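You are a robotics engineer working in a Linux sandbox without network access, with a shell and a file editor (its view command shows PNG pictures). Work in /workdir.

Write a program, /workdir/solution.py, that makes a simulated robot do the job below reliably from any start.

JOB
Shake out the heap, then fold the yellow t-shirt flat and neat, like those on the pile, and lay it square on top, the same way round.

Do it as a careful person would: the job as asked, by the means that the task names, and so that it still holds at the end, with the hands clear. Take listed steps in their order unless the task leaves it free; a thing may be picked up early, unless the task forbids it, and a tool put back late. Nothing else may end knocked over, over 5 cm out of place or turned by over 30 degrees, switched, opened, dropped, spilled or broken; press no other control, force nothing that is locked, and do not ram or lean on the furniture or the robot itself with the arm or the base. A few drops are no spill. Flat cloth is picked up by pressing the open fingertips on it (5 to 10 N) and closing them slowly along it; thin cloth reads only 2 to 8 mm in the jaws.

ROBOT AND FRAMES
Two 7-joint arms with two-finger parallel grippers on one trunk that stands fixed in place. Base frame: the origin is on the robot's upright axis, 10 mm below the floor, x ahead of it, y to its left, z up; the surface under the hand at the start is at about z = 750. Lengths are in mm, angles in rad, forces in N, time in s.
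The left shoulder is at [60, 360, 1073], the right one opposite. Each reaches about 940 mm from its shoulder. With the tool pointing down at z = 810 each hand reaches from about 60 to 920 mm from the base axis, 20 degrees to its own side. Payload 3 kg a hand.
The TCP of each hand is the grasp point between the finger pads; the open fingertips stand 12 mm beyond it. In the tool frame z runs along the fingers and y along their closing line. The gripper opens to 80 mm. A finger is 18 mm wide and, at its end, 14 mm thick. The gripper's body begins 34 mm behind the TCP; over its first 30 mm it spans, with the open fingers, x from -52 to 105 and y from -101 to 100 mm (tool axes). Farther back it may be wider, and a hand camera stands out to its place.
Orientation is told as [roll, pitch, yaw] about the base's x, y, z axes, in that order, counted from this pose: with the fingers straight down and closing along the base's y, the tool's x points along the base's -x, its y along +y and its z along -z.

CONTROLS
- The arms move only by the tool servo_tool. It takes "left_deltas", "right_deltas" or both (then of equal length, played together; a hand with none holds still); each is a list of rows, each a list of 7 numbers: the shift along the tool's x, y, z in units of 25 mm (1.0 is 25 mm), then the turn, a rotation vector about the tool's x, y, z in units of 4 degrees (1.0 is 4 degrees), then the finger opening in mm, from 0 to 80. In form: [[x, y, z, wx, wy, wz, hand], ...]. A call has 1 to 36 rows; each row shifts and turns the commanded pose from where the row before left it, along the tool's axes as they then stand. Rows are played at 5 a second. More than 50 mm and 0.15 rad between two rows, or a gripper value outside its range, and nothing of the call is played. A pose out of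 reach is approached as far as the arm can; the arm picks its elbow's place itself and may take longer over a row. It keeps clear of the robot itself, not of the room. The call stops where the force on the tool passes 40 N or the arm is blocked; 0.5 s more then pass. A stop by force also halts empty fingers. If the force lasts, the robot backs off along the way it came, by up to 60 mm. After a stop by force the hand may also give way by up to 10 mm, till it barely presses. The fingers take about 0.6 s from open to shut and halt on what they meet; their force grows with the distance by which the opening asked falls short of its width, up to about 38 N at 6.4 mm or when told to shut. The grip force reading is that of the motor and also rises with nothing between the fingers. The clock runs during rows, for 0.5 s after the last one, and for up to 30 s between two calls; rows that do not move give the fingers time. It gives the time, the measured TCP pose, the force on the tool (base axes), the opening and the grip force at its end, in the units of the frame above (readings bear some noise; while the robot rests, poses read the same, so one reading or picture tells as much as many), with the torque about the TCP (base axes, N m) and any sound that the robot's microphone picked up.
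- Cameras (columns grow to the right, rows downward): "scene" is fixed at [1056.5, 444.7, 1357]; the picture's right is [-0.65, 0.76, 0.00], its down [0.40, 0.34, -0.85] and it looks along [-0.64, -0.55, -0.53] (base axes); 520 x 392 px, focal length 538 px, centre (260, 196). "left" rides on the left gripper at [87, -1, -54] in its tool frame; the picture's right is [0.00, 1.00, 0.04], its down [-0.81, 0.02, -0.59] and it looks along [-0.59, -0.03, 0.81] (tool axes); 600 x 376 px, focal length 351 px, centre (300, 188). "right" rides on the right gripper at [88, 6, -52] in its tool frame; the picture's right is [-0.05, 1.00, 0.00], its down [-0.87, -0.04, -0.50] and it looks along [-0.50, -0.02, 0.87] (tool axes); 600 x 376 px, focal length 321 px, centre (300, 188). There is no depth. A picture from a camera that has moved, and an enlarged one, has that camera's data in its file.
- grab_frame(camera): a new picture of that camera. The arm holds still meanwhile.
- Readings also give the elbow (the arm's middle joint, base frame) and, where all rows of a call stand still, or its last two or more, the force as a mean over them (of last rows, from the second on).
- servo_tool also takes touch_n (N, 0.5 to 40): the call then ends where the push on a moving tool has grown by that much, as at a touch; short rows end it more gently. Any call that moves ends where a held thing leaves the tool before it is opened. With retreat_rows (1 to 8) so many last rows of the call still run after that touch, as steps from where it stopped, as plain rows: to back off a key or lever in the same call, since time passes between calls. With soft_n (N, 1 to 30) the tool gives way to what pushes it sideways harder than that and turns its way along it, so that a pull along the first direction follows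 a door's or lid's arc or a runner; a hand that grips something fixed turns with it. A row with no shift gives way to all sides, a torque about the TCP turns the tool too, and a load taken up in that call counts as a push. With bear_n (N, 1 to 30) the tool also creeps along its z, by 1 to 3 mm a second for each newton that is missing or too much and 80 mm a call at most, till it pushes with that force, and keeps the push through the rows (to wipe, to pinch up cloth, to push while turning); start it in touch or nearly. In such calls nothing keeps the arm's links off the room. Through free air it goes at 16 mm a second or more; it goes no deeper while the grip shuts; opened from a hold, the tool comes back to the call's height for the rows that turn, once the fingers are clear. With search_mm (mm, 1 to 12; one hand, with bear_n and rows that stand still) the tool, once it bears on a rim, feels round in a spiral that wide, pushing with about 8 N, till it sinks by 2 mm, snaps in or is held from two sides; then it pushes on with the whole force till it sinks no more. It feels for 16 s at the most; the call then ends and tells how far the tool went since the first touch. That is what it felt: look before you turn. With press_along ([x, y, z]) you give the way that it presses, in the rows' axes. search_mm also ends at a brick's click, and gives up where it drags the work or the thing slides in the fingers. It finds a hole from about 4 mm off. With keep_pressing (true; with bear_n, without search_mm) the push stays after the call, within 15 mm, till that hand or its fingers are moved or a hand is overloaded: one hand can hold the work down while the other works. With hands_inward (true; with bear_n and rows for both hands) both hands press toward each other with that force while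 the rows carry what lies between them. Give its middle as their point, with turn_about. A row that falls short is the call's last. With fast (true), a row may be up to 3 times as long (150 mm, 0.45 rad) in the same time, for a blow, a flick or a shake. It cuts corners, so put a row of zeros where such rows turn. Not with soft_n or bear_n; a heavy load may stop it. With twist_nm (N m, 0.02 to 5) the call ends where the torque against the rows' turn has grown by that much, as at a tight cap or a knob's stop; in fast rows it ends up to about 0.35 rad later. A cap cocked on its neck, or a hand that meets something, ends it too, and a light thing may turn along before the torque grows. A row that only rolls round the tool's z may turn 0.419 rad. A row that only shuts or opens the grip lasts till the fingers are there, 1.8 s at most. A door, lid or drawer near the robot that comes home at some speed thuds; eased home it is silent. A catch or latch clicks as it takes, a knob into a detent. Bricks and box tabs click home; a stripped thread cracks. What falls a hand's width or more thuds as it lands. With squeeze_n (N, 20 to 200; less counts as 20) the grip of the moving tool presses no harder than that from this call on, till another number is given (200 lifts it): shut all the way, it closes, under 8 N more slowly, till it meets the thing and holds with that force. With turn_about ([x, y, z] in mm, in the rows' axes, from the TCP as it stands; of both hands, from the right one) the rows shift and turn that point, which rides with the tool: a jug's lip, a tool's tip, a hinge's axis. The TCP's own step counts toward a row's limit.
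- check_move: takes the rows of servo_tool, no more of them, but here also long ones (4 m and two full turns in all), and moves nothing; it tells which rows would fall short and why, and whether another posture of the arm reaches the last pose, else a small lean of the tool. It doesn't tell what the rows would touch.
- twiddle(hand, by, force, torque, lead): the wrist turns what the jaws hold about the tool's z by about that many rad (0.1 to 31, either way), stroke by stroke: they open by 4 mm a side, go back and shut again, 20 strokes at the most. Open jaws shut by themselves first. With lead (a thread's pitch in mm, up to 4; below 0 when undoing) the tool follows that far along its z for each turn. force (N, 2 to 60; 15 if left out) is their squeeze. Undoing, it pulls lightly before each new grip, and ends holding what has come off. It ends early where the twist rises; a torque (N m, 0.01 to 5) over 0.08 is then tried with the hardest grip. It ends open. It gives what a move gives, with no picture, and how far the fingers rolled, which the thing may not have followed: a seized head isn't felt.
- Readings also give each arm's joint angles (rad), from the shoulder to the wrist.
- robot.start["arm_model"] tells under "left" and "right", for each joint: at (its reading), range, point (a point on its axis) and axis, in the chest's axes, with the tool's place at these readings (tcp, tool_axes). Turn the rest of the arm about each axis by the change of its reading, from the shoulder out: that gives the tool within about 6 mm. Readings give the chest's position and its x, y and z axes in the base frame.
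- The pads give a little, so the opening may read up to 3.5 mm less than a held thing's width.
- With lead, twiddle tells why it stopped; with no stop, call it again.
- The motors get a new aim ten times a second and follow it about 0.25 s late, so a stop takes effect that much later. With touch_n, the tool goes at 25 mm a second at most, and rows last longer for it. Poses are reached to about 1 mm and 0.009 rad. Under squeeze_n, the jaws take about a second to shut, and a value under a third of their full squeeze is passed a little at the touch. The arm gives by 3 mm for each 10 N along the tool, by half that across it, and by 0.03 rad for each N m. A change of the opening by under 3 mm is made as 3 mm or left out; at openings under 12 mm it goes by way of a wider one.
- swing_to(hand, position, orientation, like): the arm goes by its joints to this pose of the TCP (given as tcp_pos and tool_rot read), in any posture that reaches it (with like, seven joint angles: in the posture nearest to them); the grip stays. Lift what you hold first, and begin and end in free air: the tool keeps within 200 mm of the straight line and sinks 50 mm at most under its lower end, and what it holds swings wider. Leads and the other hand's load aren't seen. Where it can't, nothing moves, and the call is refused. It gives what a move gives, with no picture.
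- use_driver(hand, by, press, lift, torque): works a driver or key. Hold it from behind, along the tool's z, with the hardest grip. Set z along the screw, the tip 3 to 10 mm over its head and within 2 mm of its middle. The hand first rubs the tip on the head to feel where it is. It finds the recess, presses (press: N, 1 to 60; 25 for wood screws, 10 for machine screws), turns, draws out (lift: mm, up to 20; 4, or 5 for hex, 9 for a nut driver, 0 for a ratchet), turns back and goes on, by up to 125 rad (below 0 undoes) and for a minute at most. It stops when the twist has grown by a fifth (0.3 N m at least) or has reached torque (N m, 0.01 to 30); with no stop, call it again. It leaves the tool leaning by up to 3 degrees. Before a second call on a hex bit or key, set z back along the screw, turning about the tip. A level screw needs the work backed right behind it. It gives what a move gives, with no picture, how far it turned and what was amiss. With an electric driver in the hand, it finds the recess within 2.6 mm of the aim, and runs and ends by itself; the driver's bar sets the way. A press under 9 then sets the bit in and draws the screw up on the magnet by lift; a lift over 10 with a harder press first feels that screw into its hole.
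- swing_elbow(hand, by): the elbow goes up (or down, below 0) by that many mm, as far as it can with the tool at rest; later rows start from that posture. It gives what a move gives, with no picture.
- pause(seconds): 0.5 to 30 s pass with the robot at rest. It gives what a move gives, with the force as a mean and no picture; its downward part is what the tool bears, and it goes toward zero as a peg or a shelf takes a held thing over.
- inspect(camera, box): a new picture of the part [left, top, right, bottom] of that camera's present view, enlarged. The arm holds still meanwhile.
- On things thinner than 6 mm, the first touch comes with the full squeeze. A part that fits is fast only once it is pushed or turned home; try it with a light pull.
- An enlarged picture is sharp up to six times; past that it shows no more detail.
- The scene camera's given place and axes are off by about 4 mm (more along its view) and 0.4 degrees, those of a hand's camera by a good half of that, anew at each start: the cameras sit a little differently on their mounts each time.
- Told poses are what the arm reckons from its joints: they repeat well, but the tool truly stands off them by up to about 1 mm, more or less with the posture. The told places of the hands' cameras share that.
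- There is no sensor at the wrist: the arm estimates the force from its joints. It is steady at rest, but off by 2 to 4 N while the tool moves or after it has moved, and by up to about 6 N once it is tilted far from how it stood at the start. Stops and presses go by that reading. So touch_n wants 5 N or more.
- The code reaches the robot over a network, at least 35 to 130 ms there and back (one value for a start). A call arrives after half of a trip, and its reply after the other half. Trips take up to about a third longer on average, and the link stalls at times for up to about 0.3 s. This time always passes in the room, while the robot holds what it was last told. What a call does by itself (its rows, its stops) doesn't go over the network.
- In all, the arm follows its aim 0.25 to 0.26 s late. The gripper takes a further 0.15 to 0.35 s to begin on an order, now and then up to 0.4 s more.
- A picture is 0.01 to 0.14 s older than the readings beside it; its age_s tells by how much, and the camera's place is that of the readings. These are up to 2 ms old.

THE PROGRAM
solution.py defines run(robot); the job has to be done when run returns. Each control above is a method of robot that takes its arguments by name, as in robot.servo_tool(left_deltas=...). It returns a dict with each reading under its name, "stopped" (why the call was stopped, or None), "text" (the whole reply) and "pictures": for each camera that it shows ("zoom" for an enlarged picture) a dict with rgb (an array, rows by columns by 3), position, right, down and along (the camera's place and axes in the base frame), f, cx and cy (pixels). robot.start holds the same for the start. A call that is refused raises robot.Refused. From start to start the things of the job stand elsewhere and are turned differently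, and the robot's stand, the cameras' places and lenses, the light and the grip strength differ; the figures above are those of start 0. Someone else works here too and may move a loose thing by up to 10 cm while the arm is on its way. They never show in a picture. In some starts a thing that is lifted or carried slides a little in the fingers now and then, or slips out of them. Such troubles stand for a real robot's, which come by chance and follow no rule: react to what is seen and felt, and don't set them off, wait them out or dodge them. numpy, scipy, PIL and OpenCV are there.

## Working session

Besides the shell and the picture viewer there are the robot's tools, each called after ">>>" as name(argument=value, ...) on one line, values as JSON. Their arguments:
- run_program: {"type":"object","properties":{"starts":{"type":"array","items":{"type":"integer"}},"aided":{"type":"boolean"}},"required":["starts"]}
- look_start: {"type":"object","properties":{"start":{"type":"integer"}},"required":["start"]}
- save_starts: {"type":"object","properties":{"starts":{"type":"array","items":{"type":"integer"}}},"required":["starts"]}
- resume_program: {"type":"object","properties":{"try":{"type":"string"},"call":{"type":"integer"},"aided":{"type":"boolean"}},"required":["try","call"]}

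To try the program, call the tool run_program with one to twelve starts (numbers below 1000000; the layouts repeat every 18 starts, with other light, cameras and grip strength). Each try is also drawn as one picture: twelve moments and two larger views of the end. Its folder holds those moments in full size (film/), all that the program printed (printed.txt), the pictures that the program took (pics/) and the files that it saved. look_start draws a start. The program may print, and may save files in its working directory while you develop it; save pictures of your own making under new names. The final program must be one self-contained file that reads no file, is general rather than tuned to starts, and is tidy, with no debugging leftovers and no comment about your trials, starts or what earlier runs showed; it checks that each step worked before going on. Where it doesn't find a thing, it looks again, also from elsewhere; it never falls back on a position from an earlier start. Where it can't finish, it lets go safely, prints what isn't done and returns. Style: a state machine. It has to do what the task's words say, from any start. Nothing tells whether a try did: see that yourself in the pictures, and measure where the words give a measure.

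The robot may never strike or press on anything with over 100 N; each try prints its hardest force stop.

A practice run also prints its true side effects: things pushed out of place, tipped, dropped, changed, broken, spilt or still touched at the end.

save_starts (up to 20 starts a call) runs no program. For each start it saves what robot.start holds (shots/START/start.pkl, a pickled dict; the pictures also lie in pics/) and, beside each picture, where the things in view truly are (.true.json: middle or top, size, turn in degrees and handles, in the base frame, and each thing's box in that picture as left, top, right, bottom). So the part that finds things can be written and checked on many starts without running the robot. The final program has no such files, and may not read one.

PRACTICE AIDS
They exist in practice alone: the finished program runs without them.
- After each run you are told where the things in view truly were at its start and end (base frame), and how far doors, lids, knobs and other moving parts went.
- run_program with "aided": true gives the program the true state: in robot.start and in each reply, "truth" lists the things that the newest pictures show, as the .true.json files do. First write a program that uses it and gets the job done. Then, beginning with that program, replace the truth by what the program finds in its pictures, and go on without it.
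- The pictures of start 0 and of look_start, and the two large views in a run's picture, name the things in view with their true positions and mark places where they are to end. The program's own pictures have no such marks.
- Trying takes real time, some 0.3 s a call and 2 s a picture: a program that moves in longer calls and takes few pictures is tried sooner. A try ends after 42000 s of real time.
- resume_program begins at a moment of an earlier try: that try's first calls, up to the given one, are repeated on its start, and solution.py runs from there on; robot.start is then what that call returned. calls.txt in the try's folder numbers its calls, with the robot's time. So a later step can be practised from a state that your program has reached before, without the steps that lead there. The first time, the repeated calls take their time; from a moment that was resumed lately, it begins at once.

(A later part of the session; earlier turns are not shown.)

```bash
cd /workdir && cat src/d_job.py
```

```text
ROBOT_SHOULDER = {hand: np.array([60.0, SIDE[hand] * 360.0]) for hand in HANDS}
CLOTH = 2.5
PILE_RIM, PILE_TOP = 36, 44
TRIES = 4
K = dict(T=142, bite=21, taut=6, cuff_bite=20, slack_far=12, second=9, over=-8, half_bite=30, half_end=42, lean=15, stop=None,
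         side_open=26, side_path=((14, 5), (28, 12), (36, 50)), near_way=0.45, half_open=36, half_path=((15, 10), (35, 16), (45, 55)),
         free=95, tilt=7, sink=0.0, reach=802, pats=((66, 80), (60, 20), (15, 40), (-15, 70), (-20, 20), (-50, 80), (-60, 30)), pile_open=50, pile_path=((8, 6), (30, 35), (40, 70)))


class Job:
    """The states of the job. Each looks first, acts if need be, and returns the state that comes next."""

    def __init__(self, robot):
        self.arms = Arms(robot)
        self.tries = Counter()
        self.table = 745.0
        self.size = np.ones(2)
        self.colours = self.place = self.pile = self.pile_size = None
        self.shirt = self.mask = None
        self.yellow_at_pile = 0.0
        self.in_doubt = False

    def attempt(self, what):
        """Count a try at something; tells how many went before."""
        self.tries[what] += 1
        if self.tries[what] > TRIES:
            raise Trouble(f"{TRIES} tries to {what} failed")
        return self.tries[what] - 1

    # Looking

    def view(self, hand):
        return View(self.arms.picture(hand), self.arms.pose(hand), self.arms.opening(hand))

    def survey(self, middle):
        """Look down on this spot with both hands."""
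        self.arms.part(self.table + 170)
        self.arms.unwind()
        self.arms.go({hand: self.arms.camera_pose(hand, np.r_[middle + [0, 140 * side], self.table + 450],
                                                  np.r_[middle + [-25, 20 * side], self.table], np.pi)
                      for hand, side in SIDE.items()}, jaws=80)
        return {hand: self.view(hand) for hand in HANDS}

    def park_right(self):
        self.arms.go({"right": pose((480, -380), self.table + 280, np.pi / 2)})

    def close_up(self, middle, height=340):
        """Look straight down on this spot with the left hand."""
        self.park_right()
        self.arms.unwind()
        self.arms.go({"left": self.arms.camera_pose("left", np.r_[middle, self.table + height],
                                                    np.r_[middle - [15, 0], self.table], np.pi)}, jaws=80)
        return self.view("left")

    def side_view(self, spot, distance, height):
        """Look at this spot from the right while the left hand is busy."""
        eye = np.array([min(spot[0] - 40, 590), spot[1] - distance, self.table + height])
        try:
            self.arms.go({"right": self.arms.camera_pose("right", eye, np.r_[spot, self.table + 60], np.pi / 2)},
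                         jaws=80)
            return self.view("right")
        finally:
            self.park_right()

    def see_cloth(self):
        """Map the shirt anew if it has been touched since the last look."""
        if self.mask is None:
            mask = cloth_mask(self.survey(self.shirt.at(165, 0)), self.colours, self.table + 5)
            if area(mask) < 8000:
                raise Trouble("the shirt is not where it should be")
            self.mask = mask

    def locate_shirt(self, open_sides):
        """Fit the shirt's frame to its collar, hem and open sides; tells how far it strays from its shape."""
        lines = [[COLLAR_TIP, (-1, 30), (0, 0)], [(HEM_CORNER[0], 0), (HEM_CORNER[0], 55)]]
        sides = [[(0, 70), (22, 108)], [(180, HEM_CORNER[1]), HEM_CORNER, (HEM_CORNER[0], 60)]]
        points = np.vstack([along_line(line) * [1, side] for side in (1, -1)
                            for line in lines + sides * (side in open_sides)])
        relaxed = self.size * [0.975, 0.995]
        (_, cuff), (hem, _) = extent(MAP_XY[self.mask], self.shirt)
        moved = Frame(self.shirt.at(hem - HEM_CORNER[0] * relaxed[0], cuff + CUFF_TOP[1] - 10), self.shirt.angle)
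        self.shirt, size, misses = min((fit_outline(self.mask, guess, points, relaxed, (150, 2000))
                                        for guess in (self.shirt, moved)), key=lambda found: found[2].mean())
        return max(np.percentile(misses, 90), HEM_CORNER[0] * (0.95 * self.size[0] - size[0]))

    def see_pile(self, middle):
        """Measure the pile from straight above, and note how yellow the things around it look."""
        z = self.table + PILE_RIM
        for height in (340, 430, 380, 470):
            view = self.close_up(middle, height)
            mask = pile_mask(view, z, middle)
            found = None if mask is None else find_collar(mask, view.maps(z)[2])
            if found and np.linalg.norm(found[0].origin - middle) < 50:
                self.pile, self.pile_size = found
                share, seen = self.colours["left"].share(view, z)
                self.yellow_at_pile = np.percentile(share[seen & (distance_from(middle) < 150)], 97)
                return
            spot = spot_pile([view], z, distance_from(middle) < 260)
            middle = middle if spot is None else spot
        raise Trouble("the pile cannot be made out")

    def see_packet(self, expected, z, level=0.55):
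        """The folded shirt's frame, size and overhang, where it lies on something of height z."""
        self.mask = packet_mask(self.close_up(expected.origin), self.colours["left"], z + 15, level)
        return fit_rectangle(hull(self.mask), expected.angle)

    def confirm_cloth(self, grips):
        """Check from just above the grips that the cloth is still where it was mapped; if not, map it once more."""
        depth, wrong = depth_in(self.mask), []
        for hand, grip in grips.items():
            share, seen = self.colours[hand].share(self.view(hand), grip[2] - 8)
            seen &= distance_from(grip[:2]) < 85
            wrong += [share[seen & (depth < -14)] > 0.55, share[seen & (depth > 12) & (depth < 35)] < 0.3]
        print("## confirm", [(w.size, round(float(w.mean()), 2)) for w in wrong])
        self.in_doubt = not self.in_doubt and any(cells.size > 100 and cells.mean() > 0.6 for cells in wrong)
        if self.in_doubt:
            raise Trouble("the shirt seems to have moved")

    def hem_dangles(self, packet):
        """Whether a layer trails behind the packet that the left hand has raised."""
        behind = self.arms.pose("left")[:2] - 58 * packet.down
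        share, seen = self.colours["right"].share(self.side_view(behind, 370, 260), self.table + 45)
        print("## hem", area((share > 0.55) & seen & (distance_from(behind) < 20)))
        return area((share > 0.55) & seen & (distance_from(behind) < 20)) > 400

    def track_pile(self):
        """Look at the pile under the hanging shirt, and follow it if it has been moved."""
        z, known = self.table + PILE_RIM, self.pile
        for distance, height in ((400, 400), (460, 340)):
            view = self.side_view(known.origin, distance, height)
            mask = pile_mask(view, z, known.origin)
            if mask is None:
                continue
            pile, size = bounding_box(mask, wrap(edge_angle(mask), known.angle, np.pi / 2))
            print("## pile off", (pile.origin - known.origin).round(), np.degrees(pile.angle - known.angle).round(), (size - self.pile_size).round())
            if np.linalg.norm(pile.origin - known.origin) < 16 and abs(pile.angle - known.angle) < rad(10):
                return
            if np.abs(size - self.pile_size).max() < 12:
                self.pile = pile
                print("## pile ADOPTED")
                return
        print("## pile UNSEEN")

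    # Planning and gripping

    def choose_place(self, corner):
        """Where to spread the shirt, collar away from the robot: on the table, clear of the pile, in reach."""
        outline = along_line(OUTLINE * self.size, 25.0)

        def cost(p):
            place = Frame(p[:2], np.pi + p[2] / 300)
            points = place.at(*outline.T)
            lacks = [*2 * ([8, 10] - corner.local(points).min(axis=0)),
                     2 * (self.pile_size / 2 + 55 - np.abs(self.pile.local(points))).min(axis=1).max(),
                     438 - points[:, 0].min()]
            lacks += [np.linalg.norm(place.at(s, side * t) - ROBOT_SHOULDER[hand]) - 760
                      for hand, side in SIDE.items() for s, t in ((-10, 150), (110, -50))]
            return np.sum(np.maximum(lacks, 0) ** 2) + 0.01 * (p[1] ** 2 + p[2] ** 2) + 0.1 * p[0]

        p = optimize.minimize(cost, [780.0, 0.0, 0.0], method="Powell").x
        return Frame(p[:2], np.pi + p[2] / 300)

    def take(self, grips, width, force=7, thick=False, sink=0.0):
        """Pinch the cloth; the grips' heights count from flat cloth on the table."""
        grips = {hand: shifted(grip, z=self.table + CLOTH + FINGERTIP) for hand, grip in grips.items()}
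        self.arms.enter({hand: shifted(grip, z=55) for hand, grip in grips.items()}, width)
        self.confirm_cloth(grips)
        self.mask = None
        self.arms.pinch(grips, width, force, thick, sink)

    def fold_side(self, side):
        """Turn a sleeve and the side below it over onto the back."""
        shirt, second = self.shirt, side < 0
        bite = K["cuff_bite"] + 3 * self.attempt(f"fold the {HANDS[second]} side in")
        width = bite + 12
        far, near = HANDS[::side]
        crease = self.pile_size[1] / 2 - 3
        hem = reach_of(self.mask, shirt, 0, side * 100, 70)[1]
        holds = {far: (92, 84, 0, K["slack_far"], 12 + 5 * second), near: (hem - 21, hem - 21, rad(22), 5, 11)}
        grips, routes = {}, {}
        for hand, (s, s_end, lean, slack, rise) in holds.items():
            edge = (side * reach_of(self.mask, shirt, 1, s, 6)).max()
            if edge < crease + 30:
                continue
            t = edge - bite + width / 2
            radius = (t - (2 * crease - edge + bite + slack + K["second"] * second)) / 2
            yaw = shirt.yaw - SIDE[hand] * np.pi
            grips[hand] = pose(shirt.at(s, side * t), 6 * lean, yaw, shirt.down * lean)
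            routes[hand] = [pose(shirt.at(s + (s_end - s) * part, side * (t - across)),
                                 self.table + 16 + 6 * lean + up + rise * part, yaw, shirt.down * lean)
                            for part, across, up in arch(radius, 11)]
        if not grips:
            raise Trouble("the side does not lie flat")
        self.take(grips, width)
        self.arms.carry(routes)
        self.arms.stroke_off({hand: -side * shirt.left * (K["near_way"] if hand == near else 1) for hand in grips}, K["side_open"], K["side_path"])
        self.arms.go({near: shifted(self.arms.pose(near), shirt.down * 30, 25)})

    def draw_nearer(self, s, distance):
        """Press two fingertips on the strip and slide it toward the robot."""
        self.attempt("draw the shirt into reach")
        self.mask = None
        touch = pose(self.shirt.at(s, 0), self.table + 7 + FINGERTIP, self.shirt.yaw - np.pi)
        self.park_right()
        self.arms.enter({"left": shifted(touch, z=50)}, 80)
        self.arms.go({"left": touch}, 20.0)
        self.arms.press(["left"], [80] * 5, 7)
        drawn = shifted(self.arms.pose("left"), self.shirt.down * distance)
        self.arms.follow({"left": [drawn, drawn, shifted(drawn, z=50)]}, 12.0)

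    # States

    def find(self):
        """Find the shirt, the table's height and the pile."""
        for middle in ([600, 20], [500, -100], [500, 140], [720, 0]):
            shirt, contrast = search_shirt(self.survey(np.array(middle, float)), self.table)
            if contrast > 0.06:
                break
        else:
            raise Trouble("no yellow t-shirt is in sight")
        self.arms.part(0)
        self.arms.go({"left": pose(shirt.at(230, 60), self.table + 50, -np.pi / 2)}, jaws=40)
        self.table = self.arms.feel_down("left", 70) - CLOTH
        self.arms.go({"left": shifted(self.arms.pose("left"), z=70)})
        views = self.survey(shirt.at(140, 0))
        self.shirt, _ = search_shirt(views, self.table)
        self.colours = {hand: ClothColour(view, self.shirt, self.table) for hand, view in views.items()}
        corner = find_table(views, self.shirt, self.table)
        middle = spot_pile(views.values(), self.table + PILE_RIM, (corner.local(MAP_XY) > -5).all(axis=-1))
        self.see_pile(self.shirt.at(150, 380) if middle is None else middle)
        self.place = self.choose_place(corner)
        return self.shake

    def shake(self):
        """Lift the shirt by its shoulders, shake it out and spread it face down."""
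        bite = K["bite"] + 3 * self.attempt("shake the shirt out")
        views = self.survey(self.shirt.at(140, 0))
        self.mask = cloth_mask(views, self.colours, self.table + CLOTH)
        shirt, size, misses = fit_outline(self.mask, search_shirt(views, self.table)[0], along_line(OUTLINE), (1, 1))
        if np.percentile(misses, 70) > 15:
            raise Trouble("the shirt's shoulders cannot be made out")
        self.shirt, self.size, width = shirt, np.clip(size, 0.9, 1.1), bite + 12
        t = K["T"] * size[1]
        s = np.interp(K["T"], *np.transpose([COLLAR_TIP, CUFF_TOP])[::-1]) * size[0] + bite - 2
        hang = HEM_CORNER[0] * self.size[0] - s

        def route(frame, *stations):
            return {hand: [pose(frame.at(s + along, side * (t + K["taut"])), self.table + z, frame.yaw - side * np.pi / 2)
                           for along, z in stations] for hand, side in SIDE.items()}

        self.take({hand: pose(shirt.at(s - width / 2, side * t), 0.5, shirt.yaw - side * np.pi / 2,
                              -shirt.down * rad(2)) for hand, side in SIDE.items()}, width)
        self.arms.carry(route(shirt, (70, hang + 105)), 45.0)
        self.arms.carry(route(shirt, *[(70, hang + z) for z in (165, 95, 165, 95, 95)]), 100.0)
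        self.arms.carry(route(self.place, (hang + 66, hang + 66), (hang + 54, hang + 44), (hang + 41, hang + 21),
                              (60, 60), (30, 41), (0, 22)))
        self.shirt = self.place
        self.arms.stroke_off({hand: -self.place.down for hand in HANDS}, 24, ((20, 1), (38, 3), (46, 50)))
        return self.smooth

    def smooth(self):
        """Brush the collar out if it has flopped onto the back."""
        self.see_cloth()
        stray = self.locate_shirt((1, -1))
        print("## stray", round(stray, 1))
        if stray < 12 + 4 * self.tries["smooth the shirt"]:
            return self.fold_left
        clearance = 5 - self.attempt("smooth the shirt")
        shirt = self.shirt
        neck = reach_of(self.mask, shirt, 0, 0)[1] - 335 * self.size[0]
        route = [pose(shirt.at(neck + s, 0), self.table + CLOTH + FINGERTIP + 2 + clearance + up,
                      shirt.yaw - np.pi, shirt.down * rad(20))
                 for s, up in ((135, 50), (130, 0), (20, 0), (0, 10), (0, 60))]
        self.mask = None
        self.park_right()
        self.arms.enter({"left": route[0]}, 80)
        self.arms.follow({"left": route}, 20.0)
        return self.smooth

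    def fold_left(self):
        """Fold the left side in."""
        self.see_cloth()
        if self.locate_shirt((-1,) if self.tries["fold the left side in"] else (1, -1)) > 30:
            raise Trouble("the shirt does not lie spread out")
        if extent(MAP_XY[self.mask], self.shirt)[1][1] < self.pile_size[1] / 2 + 27:
            return self.fold_right
        self.fold_side(1)
        return self.fold_left

    def fold_right(self):
        """Fold the right side in."""
        self.see_cloth()
        _, size, overhang = fit_rectangle(self.mask, self.shirt.angle)
        if size[1] < self.pile_size[1] + 27 and overhang < 27:
            return self.fold_half
        if self.tries["fold the right side in"]:
            self.locate_shirt(())
        self.fold_side(-1)
        return self.fold_right

    def fold_half(self):
        """Turn the collar end over onto the hem, so that the chest lies on top."""
        self.see_cloth()
        strip, size, _ = fit_rectangle(hull(self.mask), self.shirt.angle)
        if size[0] < self.pile_size[0] + 50:
            return self.stack
        if size[0] < 0.8 * HEM_CORNER[0] * self.size[0]:
            raise Trouble("the collar end lies crumpled")
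        strip, _, _ = fit_rectangle(self.mask, self.shirt.angle)
        self.shirt = shirt = Frame(strip.at(reach_of(self.mask, strip, 0, 0)[0], 0), strip.angle)
        length = np.median([reach_of(self.mask, shirt, 0, t)[1] for t in (-50, 0, 50)])
        middle = reach_of(self.mask, shirt, 1, 35).mean()
        stretch = max(np.linalg.norm(shirt.at(8, middle + side * 58) - ROBOT_SHOULDER[hand])
                      for hand, side in SIDE.items())
        if stretch > K["reach"]:
            self.draw_nearer(length - 80, stretch - K["reach"] + 10)
            return self.fold_half
        bite = K["half_bite"] + 2 * self.attempt("fold the shirt in half")
        width = bite + 14
        s, grips, routes = bite - width / 2, {}, {}
        for hand, side in SIDE.items():
            yaw, out = shirt.yaw - side * np.pi / 2, side * shirt.left * rad(23.5)
            grips[hand] = pose(shirt.at(s, middle + side * 58), 4.5, yaw, out - shirt.down * rad(3))
            routes[hand] = [pose(shirt.at(s + across, middle * (1 - part) + 2 * part + side * 57.5),
                                 self.table + 20 + up + (K["half_end"] - 20) * part, yaw, out)
                            for part, across, up in arch((length + K["over"]) / 2 - bite, 14)]
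        self.take(grips, width, thick=True)
        self.arms.carry(routes)
        self.arms.stroke_off({hand: shirt.down for hand in HANDS}, K["half_open"], K["half_path"])
        return self.fold_half

    def stack(self):
        """Carry the packet by its collar and hem, and lay it on the pile, fold first."""
        arms, again = self.arms, self.attempt("carry the shirt to the pile")
        self.see_cloth()
        expected = Frame(MAP_XY[hull(self.mask)].mean(axis=0), self.shirt.angle + np.pi)
        self.see_pile(self.pile.origin)
        packet, size, overhang = self.see_packet(expected, self.table)
        self.packet = packet
        if np.abs(size - self.pile_size).max() > 45 or overhang > 45:
            raise Trouble("the shirt is not folded like those on the pile")
        _report(self, "packet")
        free = K["free"] * self.size[0] - 5 * again
        held, hang, yaw = size[0] / 2 - free, free + 18, packet.yaw - np.pi / 2
        width = np.clip(held - reach_of(self.mask, packet, 0, 0)[0] + 14, 64, 80)
        s = held - width / 2
        arms.go({"left": pose(packet.at(s, 120), self.table + 250, yaw)})
        arms.unwind()
        self.take({"left": pose(packet.at(s, 0), 6, yaw, -packet.down * rad(K["tilt"]))}, width, 9, True, K["sink"])
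        arms.carry({"left": [pose(packet.at(s + hang * (1 - np.cos(a)), 0), self.table + 20 + hang * np.sin(a), yaw)
                             for a in np.linspace(0.3, 1.35, 5)]}, 30.0)
        if self.hem_dangles(packet) and again < 2:
            raise Trouble("the hem was not gripped along with the collar")
        arms.carry({"left": [shifted(arms.pose("left"), z=90)]}, 30.0)
        top = self.table + PILE_TOP
        arms.carry({"left": [pose(self.pile.origin, top + hang + 140, wrap(self.pile.angle) - np.pi / 2)]}, 35.0)
        self.track_pile()
        pile, last = self.pile, self.pile_size[0] / 2 - hang
        route = [pose(pile.at(last + (hang + 20) * (1 - np.sin(a)), 0), top + 26 + (hang - 16) * np.cos(a),
                      wrap(pile.angle) - rad(89), -pile.down * rad(15)) for a in np.linspace(0.1, np.pi / 2, 8)]
        arms.carry({"left": [shifted(route[0], z=45)] + route}, 35.0)
        arms.stroke_off({"left": -pile.down}, K["pile_open"], K["pile_path"])
        return self.flatten

    def flatten(self):
        """Pat the shirt flat on the pile, from the fold to the collar."""
        yaw = wrap(self.pile.angle, -np.pi / 2, np.pi)
        for s, opening in K["pats"]:
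            touch = pose(self.pile.at(s, 0), self.table + PILE_TOP + 12 + FINGERTIP, yaw)
            self.arms.follow({"left": [at_height(self.arms.pose("left"), touch[2] + 60), shifted(touch, z=60)]})
            self.arms.follow({"left": [shifted(touch, z=60), touch]}, 25.0, opening)
            self.arms.press(["left"], [opening] * 4, 8)
        self.arms.go({"left": shifted(self.arms.pose("left"), z=170)})
        return self.check

    def check(self):
        """See that the shirt lies square on the pile."""
        self.side_view(self.pile.origin, 330, 200)
        packet, size, overhang = self.see_packet(self.pile, self.table + PILE_TOP,
                                                 np.clip(self.yellow_at_pile + 0.06, 0.55, 0.7))
        off = np.abs(np.abs(self.pile.local(packet.corners(size))) - self.pile_size / 2).max()
        if max(off, np.abs(size - self.pile_size).max()) > 25 or overhang > 15:
            print(f"Not done: the shirt is on the pile, but not square: its edges are up to {off:.0f} mm "
                  f"off those of the pile, and cloth sticks out by {overhang:.0f} mm.")
        else:
            print(f"Done: the shirt measures {size[0]:.0f} x {size[1]:.0f} mm and lies within {off:.0f} mm "
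                  "of the pile's edges.")
        return None


def run(robot):
    job = Job(robot)
    state, setbacks = job.find, Counter()
    while state:
        try:
            state = state()
        except (Trouble, robot.Refused) as trouble:
            job.arms.put_back()
            job.mask = None
            setbacks[state] += 1
            if setbacks[state] >= TRIES:
                print(f"Not done: the shirt is not folded on the pile. This step failed: {state.__doc__} ({trouble})")
                return
```

```bash
cd /workdir && cat src/c_vision.py
```

```text
# A map is a view from straight above: rows run along the base's x, columns along its y.
CELL = 1.5
MAP_CORNER = np.array([150.0, -480.0])
MAP_XY = MAP_CORNER + CELL * np.stack(np.mgrid[:640, :820], axis=-1)

# A t-shirt's shape as (down from the back of the neck, sideways); its size is fitted.
COLLAR_TIP, CUFF_TOP, CUFF_LOW, ARMPIT, HEM_CORNER = (-12, 47), (81, 214), (153, 171), (140, 134), (343, 134)
HALF_OUTLINE = np.array([(0, 0), (-1, 30), COLLAR_TIP, CUFF_TOP, CUFF_LOW, ARMPIT, HEM_CORNER, (343, 0)], float)
OUTLINE = np.vstack([HALF_OUTLINE, HALF_OUTLINE[-2::-1] * [1, -1]])


class Frame:
    """A garment's place: s runs down from its neck, t sideways toward the robot's left."""

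    def __init__(self, origin, angle):
        self.origin, self.angle = np.array(origin, float), angle
        self.yaw = wrap(angle, 0.0, np.pi)
        self.down, self.left = heading(angle), heading(self.yaw + np.pi / 2)

    def at(self, s, t):
        return self.origin + np.multiply.outer(s, self.down) + np.multiply.outer(t, self.left)

    def corners(self, size):
        return self.at(*(np.array([(-1, -1), (-1, 1), (1, 1), (1, -1)]) * size / 2).T)

    def local(self, xy):
        return (xy - self.origin) @ np.array([self.down, self.left]).T


class View:
    """A hand camera's picture in logarithmic colours, without the hand's own fingers."""

    def __init__(self, picture, hand_pose, opening):
        self.picture = picture
        self.eye = np.asarray(picture["position"], float)
        self.colours = np.log(cv2.GaussianBlur(picture["rgb"].astype(np.float32), (0, 0), 1.0) + 8)
        self.clear = np.ones(self.colours.shape[:2], np.uint8)
        for side in (1, -1):
            finger = np.array([(x, side * (opening / 2 + y), z) for x in (-13, 13)
                               for y, z in ((-3, 15), (17, 15), (-3, -34), (32, -34))])
            pixels = self.pixels(hand_pose[:3] + finger @ tool_axes(hand_pose).T)
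            cv2.fillConvexPoly(self.clear, cv2.convexHull(pixels.astype(np.int32)), 0)

    def pixels(self, points):
        p = self.picture
        rays = points - self.eye
        depth = np.maximum(rays @ p["along"], 1.0)
        return np.stack([p["cx"] - 0.5 + p["f"] * (rays @ p["right"]) / depth,
                         p["cy"] - 0.5 + p["f"] * (rays @ p["down"]) / depth], axis=-1).astype(np.float32)

    def maps(self, z):
        """Yellowness, redness and brightness of the plane at height z, and where it is seen."""
        pixels = self.pixels(np.dstack([MAP_XY, np.full(MAP_XY.shape[:2], z)]))
        red, green, blue = cv2.split(cv2.remap(self.colours, pixels, None, cv2.INTER_LINEAR,
                                               borderMode=cv2.BORDER_REPLICATE))
        seen = cv2.remap(self.clear, pixels, None, cv2.INTER_NEAREST) > 0
        return (red + green) / 2 - blue, red - green, (red + green) / 2, seen


def sample(field, xy):
    cells = np.moveaxis((np.asarray(xy) - MAP_CORNER) / CELL, -1, 0)
    return ndimage.map_coordinates(field.astype(np.float32, copy=False), cells, order=1,
                                   mode="nearest", output=float)


def distance_from(xy):
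    return np.linalg.norm(MAP_XY - xy, axis=-1)


def along_line(corners, spacing=6.0):
    corners = np.asarray(corners, float)
    run = np.r_[0, np.cumsum(np.linalg.norm(np.diff(corners, axis=0), axis=1))]
    stations = np.linspace(0, run[-1], int(run[-1] / spacing) + 2)
    return np.stack([np.interp(stations, run, c) for c in corners.T], axis=1)


def filled(polygon):
    mask = np.zeros(MAP_XY.shape[:2], np.uint8)
    cv2.fillPoly(mask, [np.round((polygon - MAP_CORNER)[:, ::-1] / CELL).astype(np.int32)], 1)
    return mask > 0


def depth_in(mask):
    """How far each cell lies inside the mask; negative outside."""
    inside, outside = (cv2.distanceTransform(m.astype(np.uint8), cv2.DIST_L2, 0) for m in (mask, ~mask))
    return CELL * np.where(mask, inside - 0.5, 0.5 - outside)


def opened(mask, width):
    size = int(width / CELL) | 1
    disc = cv2.getStructuringElement(cv2.MORPH_ELLIPSE, (size, size))
    return cv2.morphologyEx(mask.astype(np.uint8), cv2.MORPH_OPEN, disc) > 0


def largest_blob(mask):
    labels, count = ndimage.label(mask)
    if not count:
        return mask
    return ndimage.binary_fill_holes(labels == 1 + np.argmax(np.bincount(labels.ravel())[1:]))


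def hull(mask):
    return filled(cv2.convexHull(MAP_XY[mask].astype(np.float32))[:, 0]) if mask.any() else mask


def area(mask):
    return mask.sum() * CELL ** 2


def blend(fields, weights):
    return sum(f * w for f, w in zip(fields, weights)) / np.maximum(sum(weights), 1e-6)


def fit(misses, guess, scales):
    """The parameters that make misses(parameters) smallest, and the misses that remain."""
    guess, scales = np.array(guess, float), np.array(scales, float)
    result = optimize.least_squares(lambda x: misses(guess + (x - 10) * scales), np.full(len(guess), 10.0),
                                    loss="soft_l1", f_scale=1.5, diff_step=0.03, max_nfev=60)
    return guess + (result.x - 10) * scales, np.abs(result.fun)


def search_shirt(views, z):
    """The place where a t-shirt's outline has most yellow inside against outside, and that contrast."""
    maps = [view.maps(z) for view in views.values()]
    seen = [m[3] for m in maps]
    yellow = blend([m[0] - np.median(m[0][m[3]]) for m in maps], seen)
    coarse = 4
    yellow = cv2.resize(np.maximum(yellow, 0).astype(np.float32), None, fx=1 / coarse, fy=1 / coarse,
                        interpolation=cv2.INTER_AREA)
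    best = (-np.inf, None)
    for angle in rad(np.arange(0, 360, 4)):
        shirt = Frame(-170 * heading(angle), angle)
        shape = np.zeros((101, 101), np.uint8)
        cv2.fillPoly(shape, [np.round(shirt.at(*OUTLINE.T)[:, ::-1] / (coarse * CELL) + 50).astype(np.int32)], 1)
        inner = shape - cv2.erode(shape, np.ones((7, 7)))
        outer = cv2.dilate(shape, np.ones((7, 7))) - shape
        score = cv2.filter2D(yellow, -1, inner / inner.sum() - outer / outer.sum(), borderType=cv2.BORDER_CONSTANT)
        if score.max() > best[0]:
            cell = np.array(np.unravel_index(score.argmax(), score.shape))
            best = (score.max(), Frame(shirt.origin + MAP_CORNER + (cell * coarse + 1.5) * CELL, angle))
    return best[1], best[0]


class ClothColour:
    """How one camera shows the shirt's yellow against the table."""

    def __init__(self, view, shirt, z):
        yellow, red, _, seen = view.maps(z)
        depth = depth_in(filled(shirt.at(*OUTLINE.T)))
        cloth, table = seen & (depth > 12), seen & (depth < -10) & (depth > -40)
        if min(cloth.sum(), table.sum()) < 1000:
            raise Trouble("too little of the shirt is in view")
        self.cloth = np.median(yellow[cloth]), np.median(red[cloth])
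        self.table = np.percentile(yellow[table], 70), np.median(red[table])

    def share(self, view, z):
        """A map that is about 1 on the cloth and 0 on anything else, and where it is seen."""
        yellow, red, bright, seen = view.maps(z)
        share = np.clip((yellow - self.table[0]) / (self.cloth[0] - self.table[0]), 0, 1)
        tint = red - self.table[1] - share * (self.cloth[1] - self.table[1])
        red_clipped = bright + red / 2 > np.log(250)
        tint = np.where(red_clipped, tint, np.abs(tint))
        return share * np.clip((0.11 - tint) / 0.06, 0, 1), seen


def cloth_mask(views, colours, z):
    """The shirt's outline at height z; each camera counts most for what lies under it."""
    shares, weights = [], []
    for hand, view in views.items():
        share, seen = colours[hand].share(view, z)
        shares.append(share)
        weights.append(seen / (1 + (distance_from(view.eye[:2]) / 200) ** 2))
    return largest_blob(opened(blend(shares, weights) > 0.55, 7))


def packet_mask(view, colour, z, level):
    """The folded shirt's outline, joined up across the print on its chest."""
    share, seen = colour.share(view, z)
    return largest_blob(~opened(~opened(seen & (share > level), 5), 55))


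def fit_outline(mask, guess, points, size, firmness=(60, 60)):
    """Lay points of the shirt's shape on the mask's edge: frame, (length, width) scale and misses."""
    depth = depth_in(mask)

    def misses(p):
        return np.r_[sample(depth, Frame(p[:2], p[2]).at(*(points * p[3:]).T)), (p[3:] - size) * firmness]

    p, left_over = fit(misses, [*guess.origin, guess.angle, *size], [1, 1, 0.004, 0.004, 0.006])
    return Frame(p[:2], p[2]), p[3:], left_over[:-2]


def find_table(views, shirt, z):
    """The table's near right corner as a frame; where its edges do not stand out, that of the shirt's place."""
    maps = [view.maps(z)[2:] for view in views.values()]
    corners = shirt.at(*OUTLINE.T)

    def edge(inward, along):
        offsets = (corners @ inward).min() + np.arange(-220, 16, 2.0)
        stations = np.arange((corners @ along).min() + 20, (corners @ along).max(), 8.0)
        grid = offsets[:, None, None] * inward + stations[None, :, None] * along
        total = count = 0
        for bright, seen in maps:
            values, known = sample(bright, grid), sample(seen, grid) > 0.99
            known = known[4:] & known[:-4]
            total += (np.clip(values[4:] - values[:-4], -0.6, 0.6) * known).sum(axis=1)
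            count += known.sum(axis=1)
        steps = ndimage.uniform_filter1d(total / np.maximum(count, len(stations) / 2), 3)
        return steps.max(), offsets[2 + steps.argmax()]

    found = []
    for angle in shirt.yaw + rad(np.arange(-25, 25.5, 0.5)):
        ahead, left = heading(angle), heading(angle + np.pi / 2)
        (near_step, near), (right_step, right) = edge(ahead, left), edge(left, ahead)
        found.append((near_step + right_step, min(near_step, right_step), Frame(near * ahead + right * left, angle)))
    _, weakest, corner = max(found, key=lambda f: f[0])
    square = Frame((0, 0), shirt.yaw)
    return corner if weakest > 0.2 else Frame(square.at(*extent(corners, square)[0] - 10), square.angle)


def spot_pile(views, z, within):
    """The middle of a folded garment that is neither yellow nor wood, or None."""
    maps = [view.maps(z) for view in views]
    cool = [(red < np.median(red[seen]) - 0.1) & (yellow + red < np.median((yellow + red)[seen]) - 0.55)
            for yellow, red, _, seen in maps]
    cool = blend(cool, [m[3] for m in maps]) > 0.4
    blob = largest_blob(opened(cool & within, 45))
    return MAP_XY[blob].mean(axis=0) if area(blob) > 5000 else None


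def extent(points, frame):
    """The lowest and highest (s, t) of the points."""
    local = frame.local(points)
    return local.min(axis=0), local.max(axis=0)


def edge_angle(mask):
    """The direction of a roughly rectangular mask's edges, up to quarter turns."""
    smooth = cv2.GaussianBlur(mask.astype(np.float32), (0, 0), 4)
    slope = cv2.Scharr(smooth, -1, 0, 1) + 1j * cv2.Scharr(smooth, -1, 1, 0)
    slope = slope[np.abs(slope) > 0.5]
    angle = np.angle(np.sum(np.abs(slope) * np.exp(4j * np.angle(slope)))) / 4
    for _ in range(3):
        off = wrap(np.angle(slope) - angle, 0.0, np.pi / 2)
        angle += np.average(off, weights=np.abs(slope) * np.exp(-(off / 0.2) ** 2))
    return angle


def bounding_box(mask, angle):
    """The frame at the middle of the mask's box with this direction, and its (length, width)."""
    frame = Frame((0, 0), angle)
    low, high = extent(MAP_XY[mask], frame)
    return Frame(frame.at(*(low + high) / 2), angle), high - low


def pile_mask(view, z, near):
    """The outline of the pile's top garment near this spot; None unless all of it is in view."""
    middle = spot_pile([view], z, distance_from(near) < 260)
    if middle is None:
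        return None
    yellow, red, _, seen = view.maps(z)
    reach = distance_from(middle)
    core = seen & (reach < 35)
    if not core.any():
        return None
    alike = np.hypot(yellow - np.median(yellow[core]), red - np.median(red[core])) < 0.3
    mask = largest_blob(opened(alike & seen & (reach < 200), 5))
    return mask if 12000 < area(mask) < 50000 and seen[depth_in(mask) > -4].all() else None


def find_collar(mask, bright):
    """A folded garment's box, turned so that s runs down from its collar; None if that is unclear."""
    found = []
    for angle in edge_angle(mask) + np.arange(4) * np.pi / 2:
        frame, size = bounding_box(mask, angle)
        s, t = frame.local(MAP_XY[mask]).T
        s, t = s + size[0] / 2, t / size[1]
        tips = max(s[(side * t > 0.18) & (side * t < 0.36)].min() for side in (1, -1))
        notch = s[np.abs(t) < 0.1].min() - tips
        ribbing = bright[mask].mean() - bright[mask][(np.abs(t) < 0.25) & (s > 12) & (s < 58)].mean()
        found.append((notch / 7 + ribbing / 0.1, frame, size))
    found.sort(key=lambda f: -f[0])
    return found[0][1:] if found[0][0] - found[1][0] > 0.8 else None


def fit_rectangle(mask, angle):
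    """A folded garment's frame, set at its middle, its (length, width), and how far anything sticks out."""
    points = MAP_XY[mask]
    if len(points) < 2000:
        raise Trouble("the shirt is not where it should be")
    frame = Frame(points.mean(axis=0), wrap(edge_angle(mask), angle, np.pi / 2))
    local = frame.local(points)
    edges = np.zeros((2, 2))
    for axis in (0, 1):
        lanes = ((local[:, 1 - axis] - local[:, 1 - axis].min()) // 4).astype(int)
        for end, extreme in enumerate((ndimage.minimum, ndimage.maximum)):
            edges[end, axis] = np.median(extreme(local[:, axis], lanes, np.unique(lanes)))
    overhang = np.maximum(edges[0] - local, local - edges[1]).max()
    return Frame(frame.at(*edges.mean(axis=0)), frame.angle), edges[1] - edges[0], overhang


def reach_of(mask, frame, axis, lane, width=12):
    """Where the cloth begins and ends along one of the frame's axes, within a lane across it."""
    local = frame.local(MAP_XY[mask])
    inside = local[np.abs(local[:, 1 - axis] - lane) < width / 2, axis]
    if not len(inside):
        raise Trouble("the shirt is not where it should be")
    return np.array([inside.min(), inside.max()])
```

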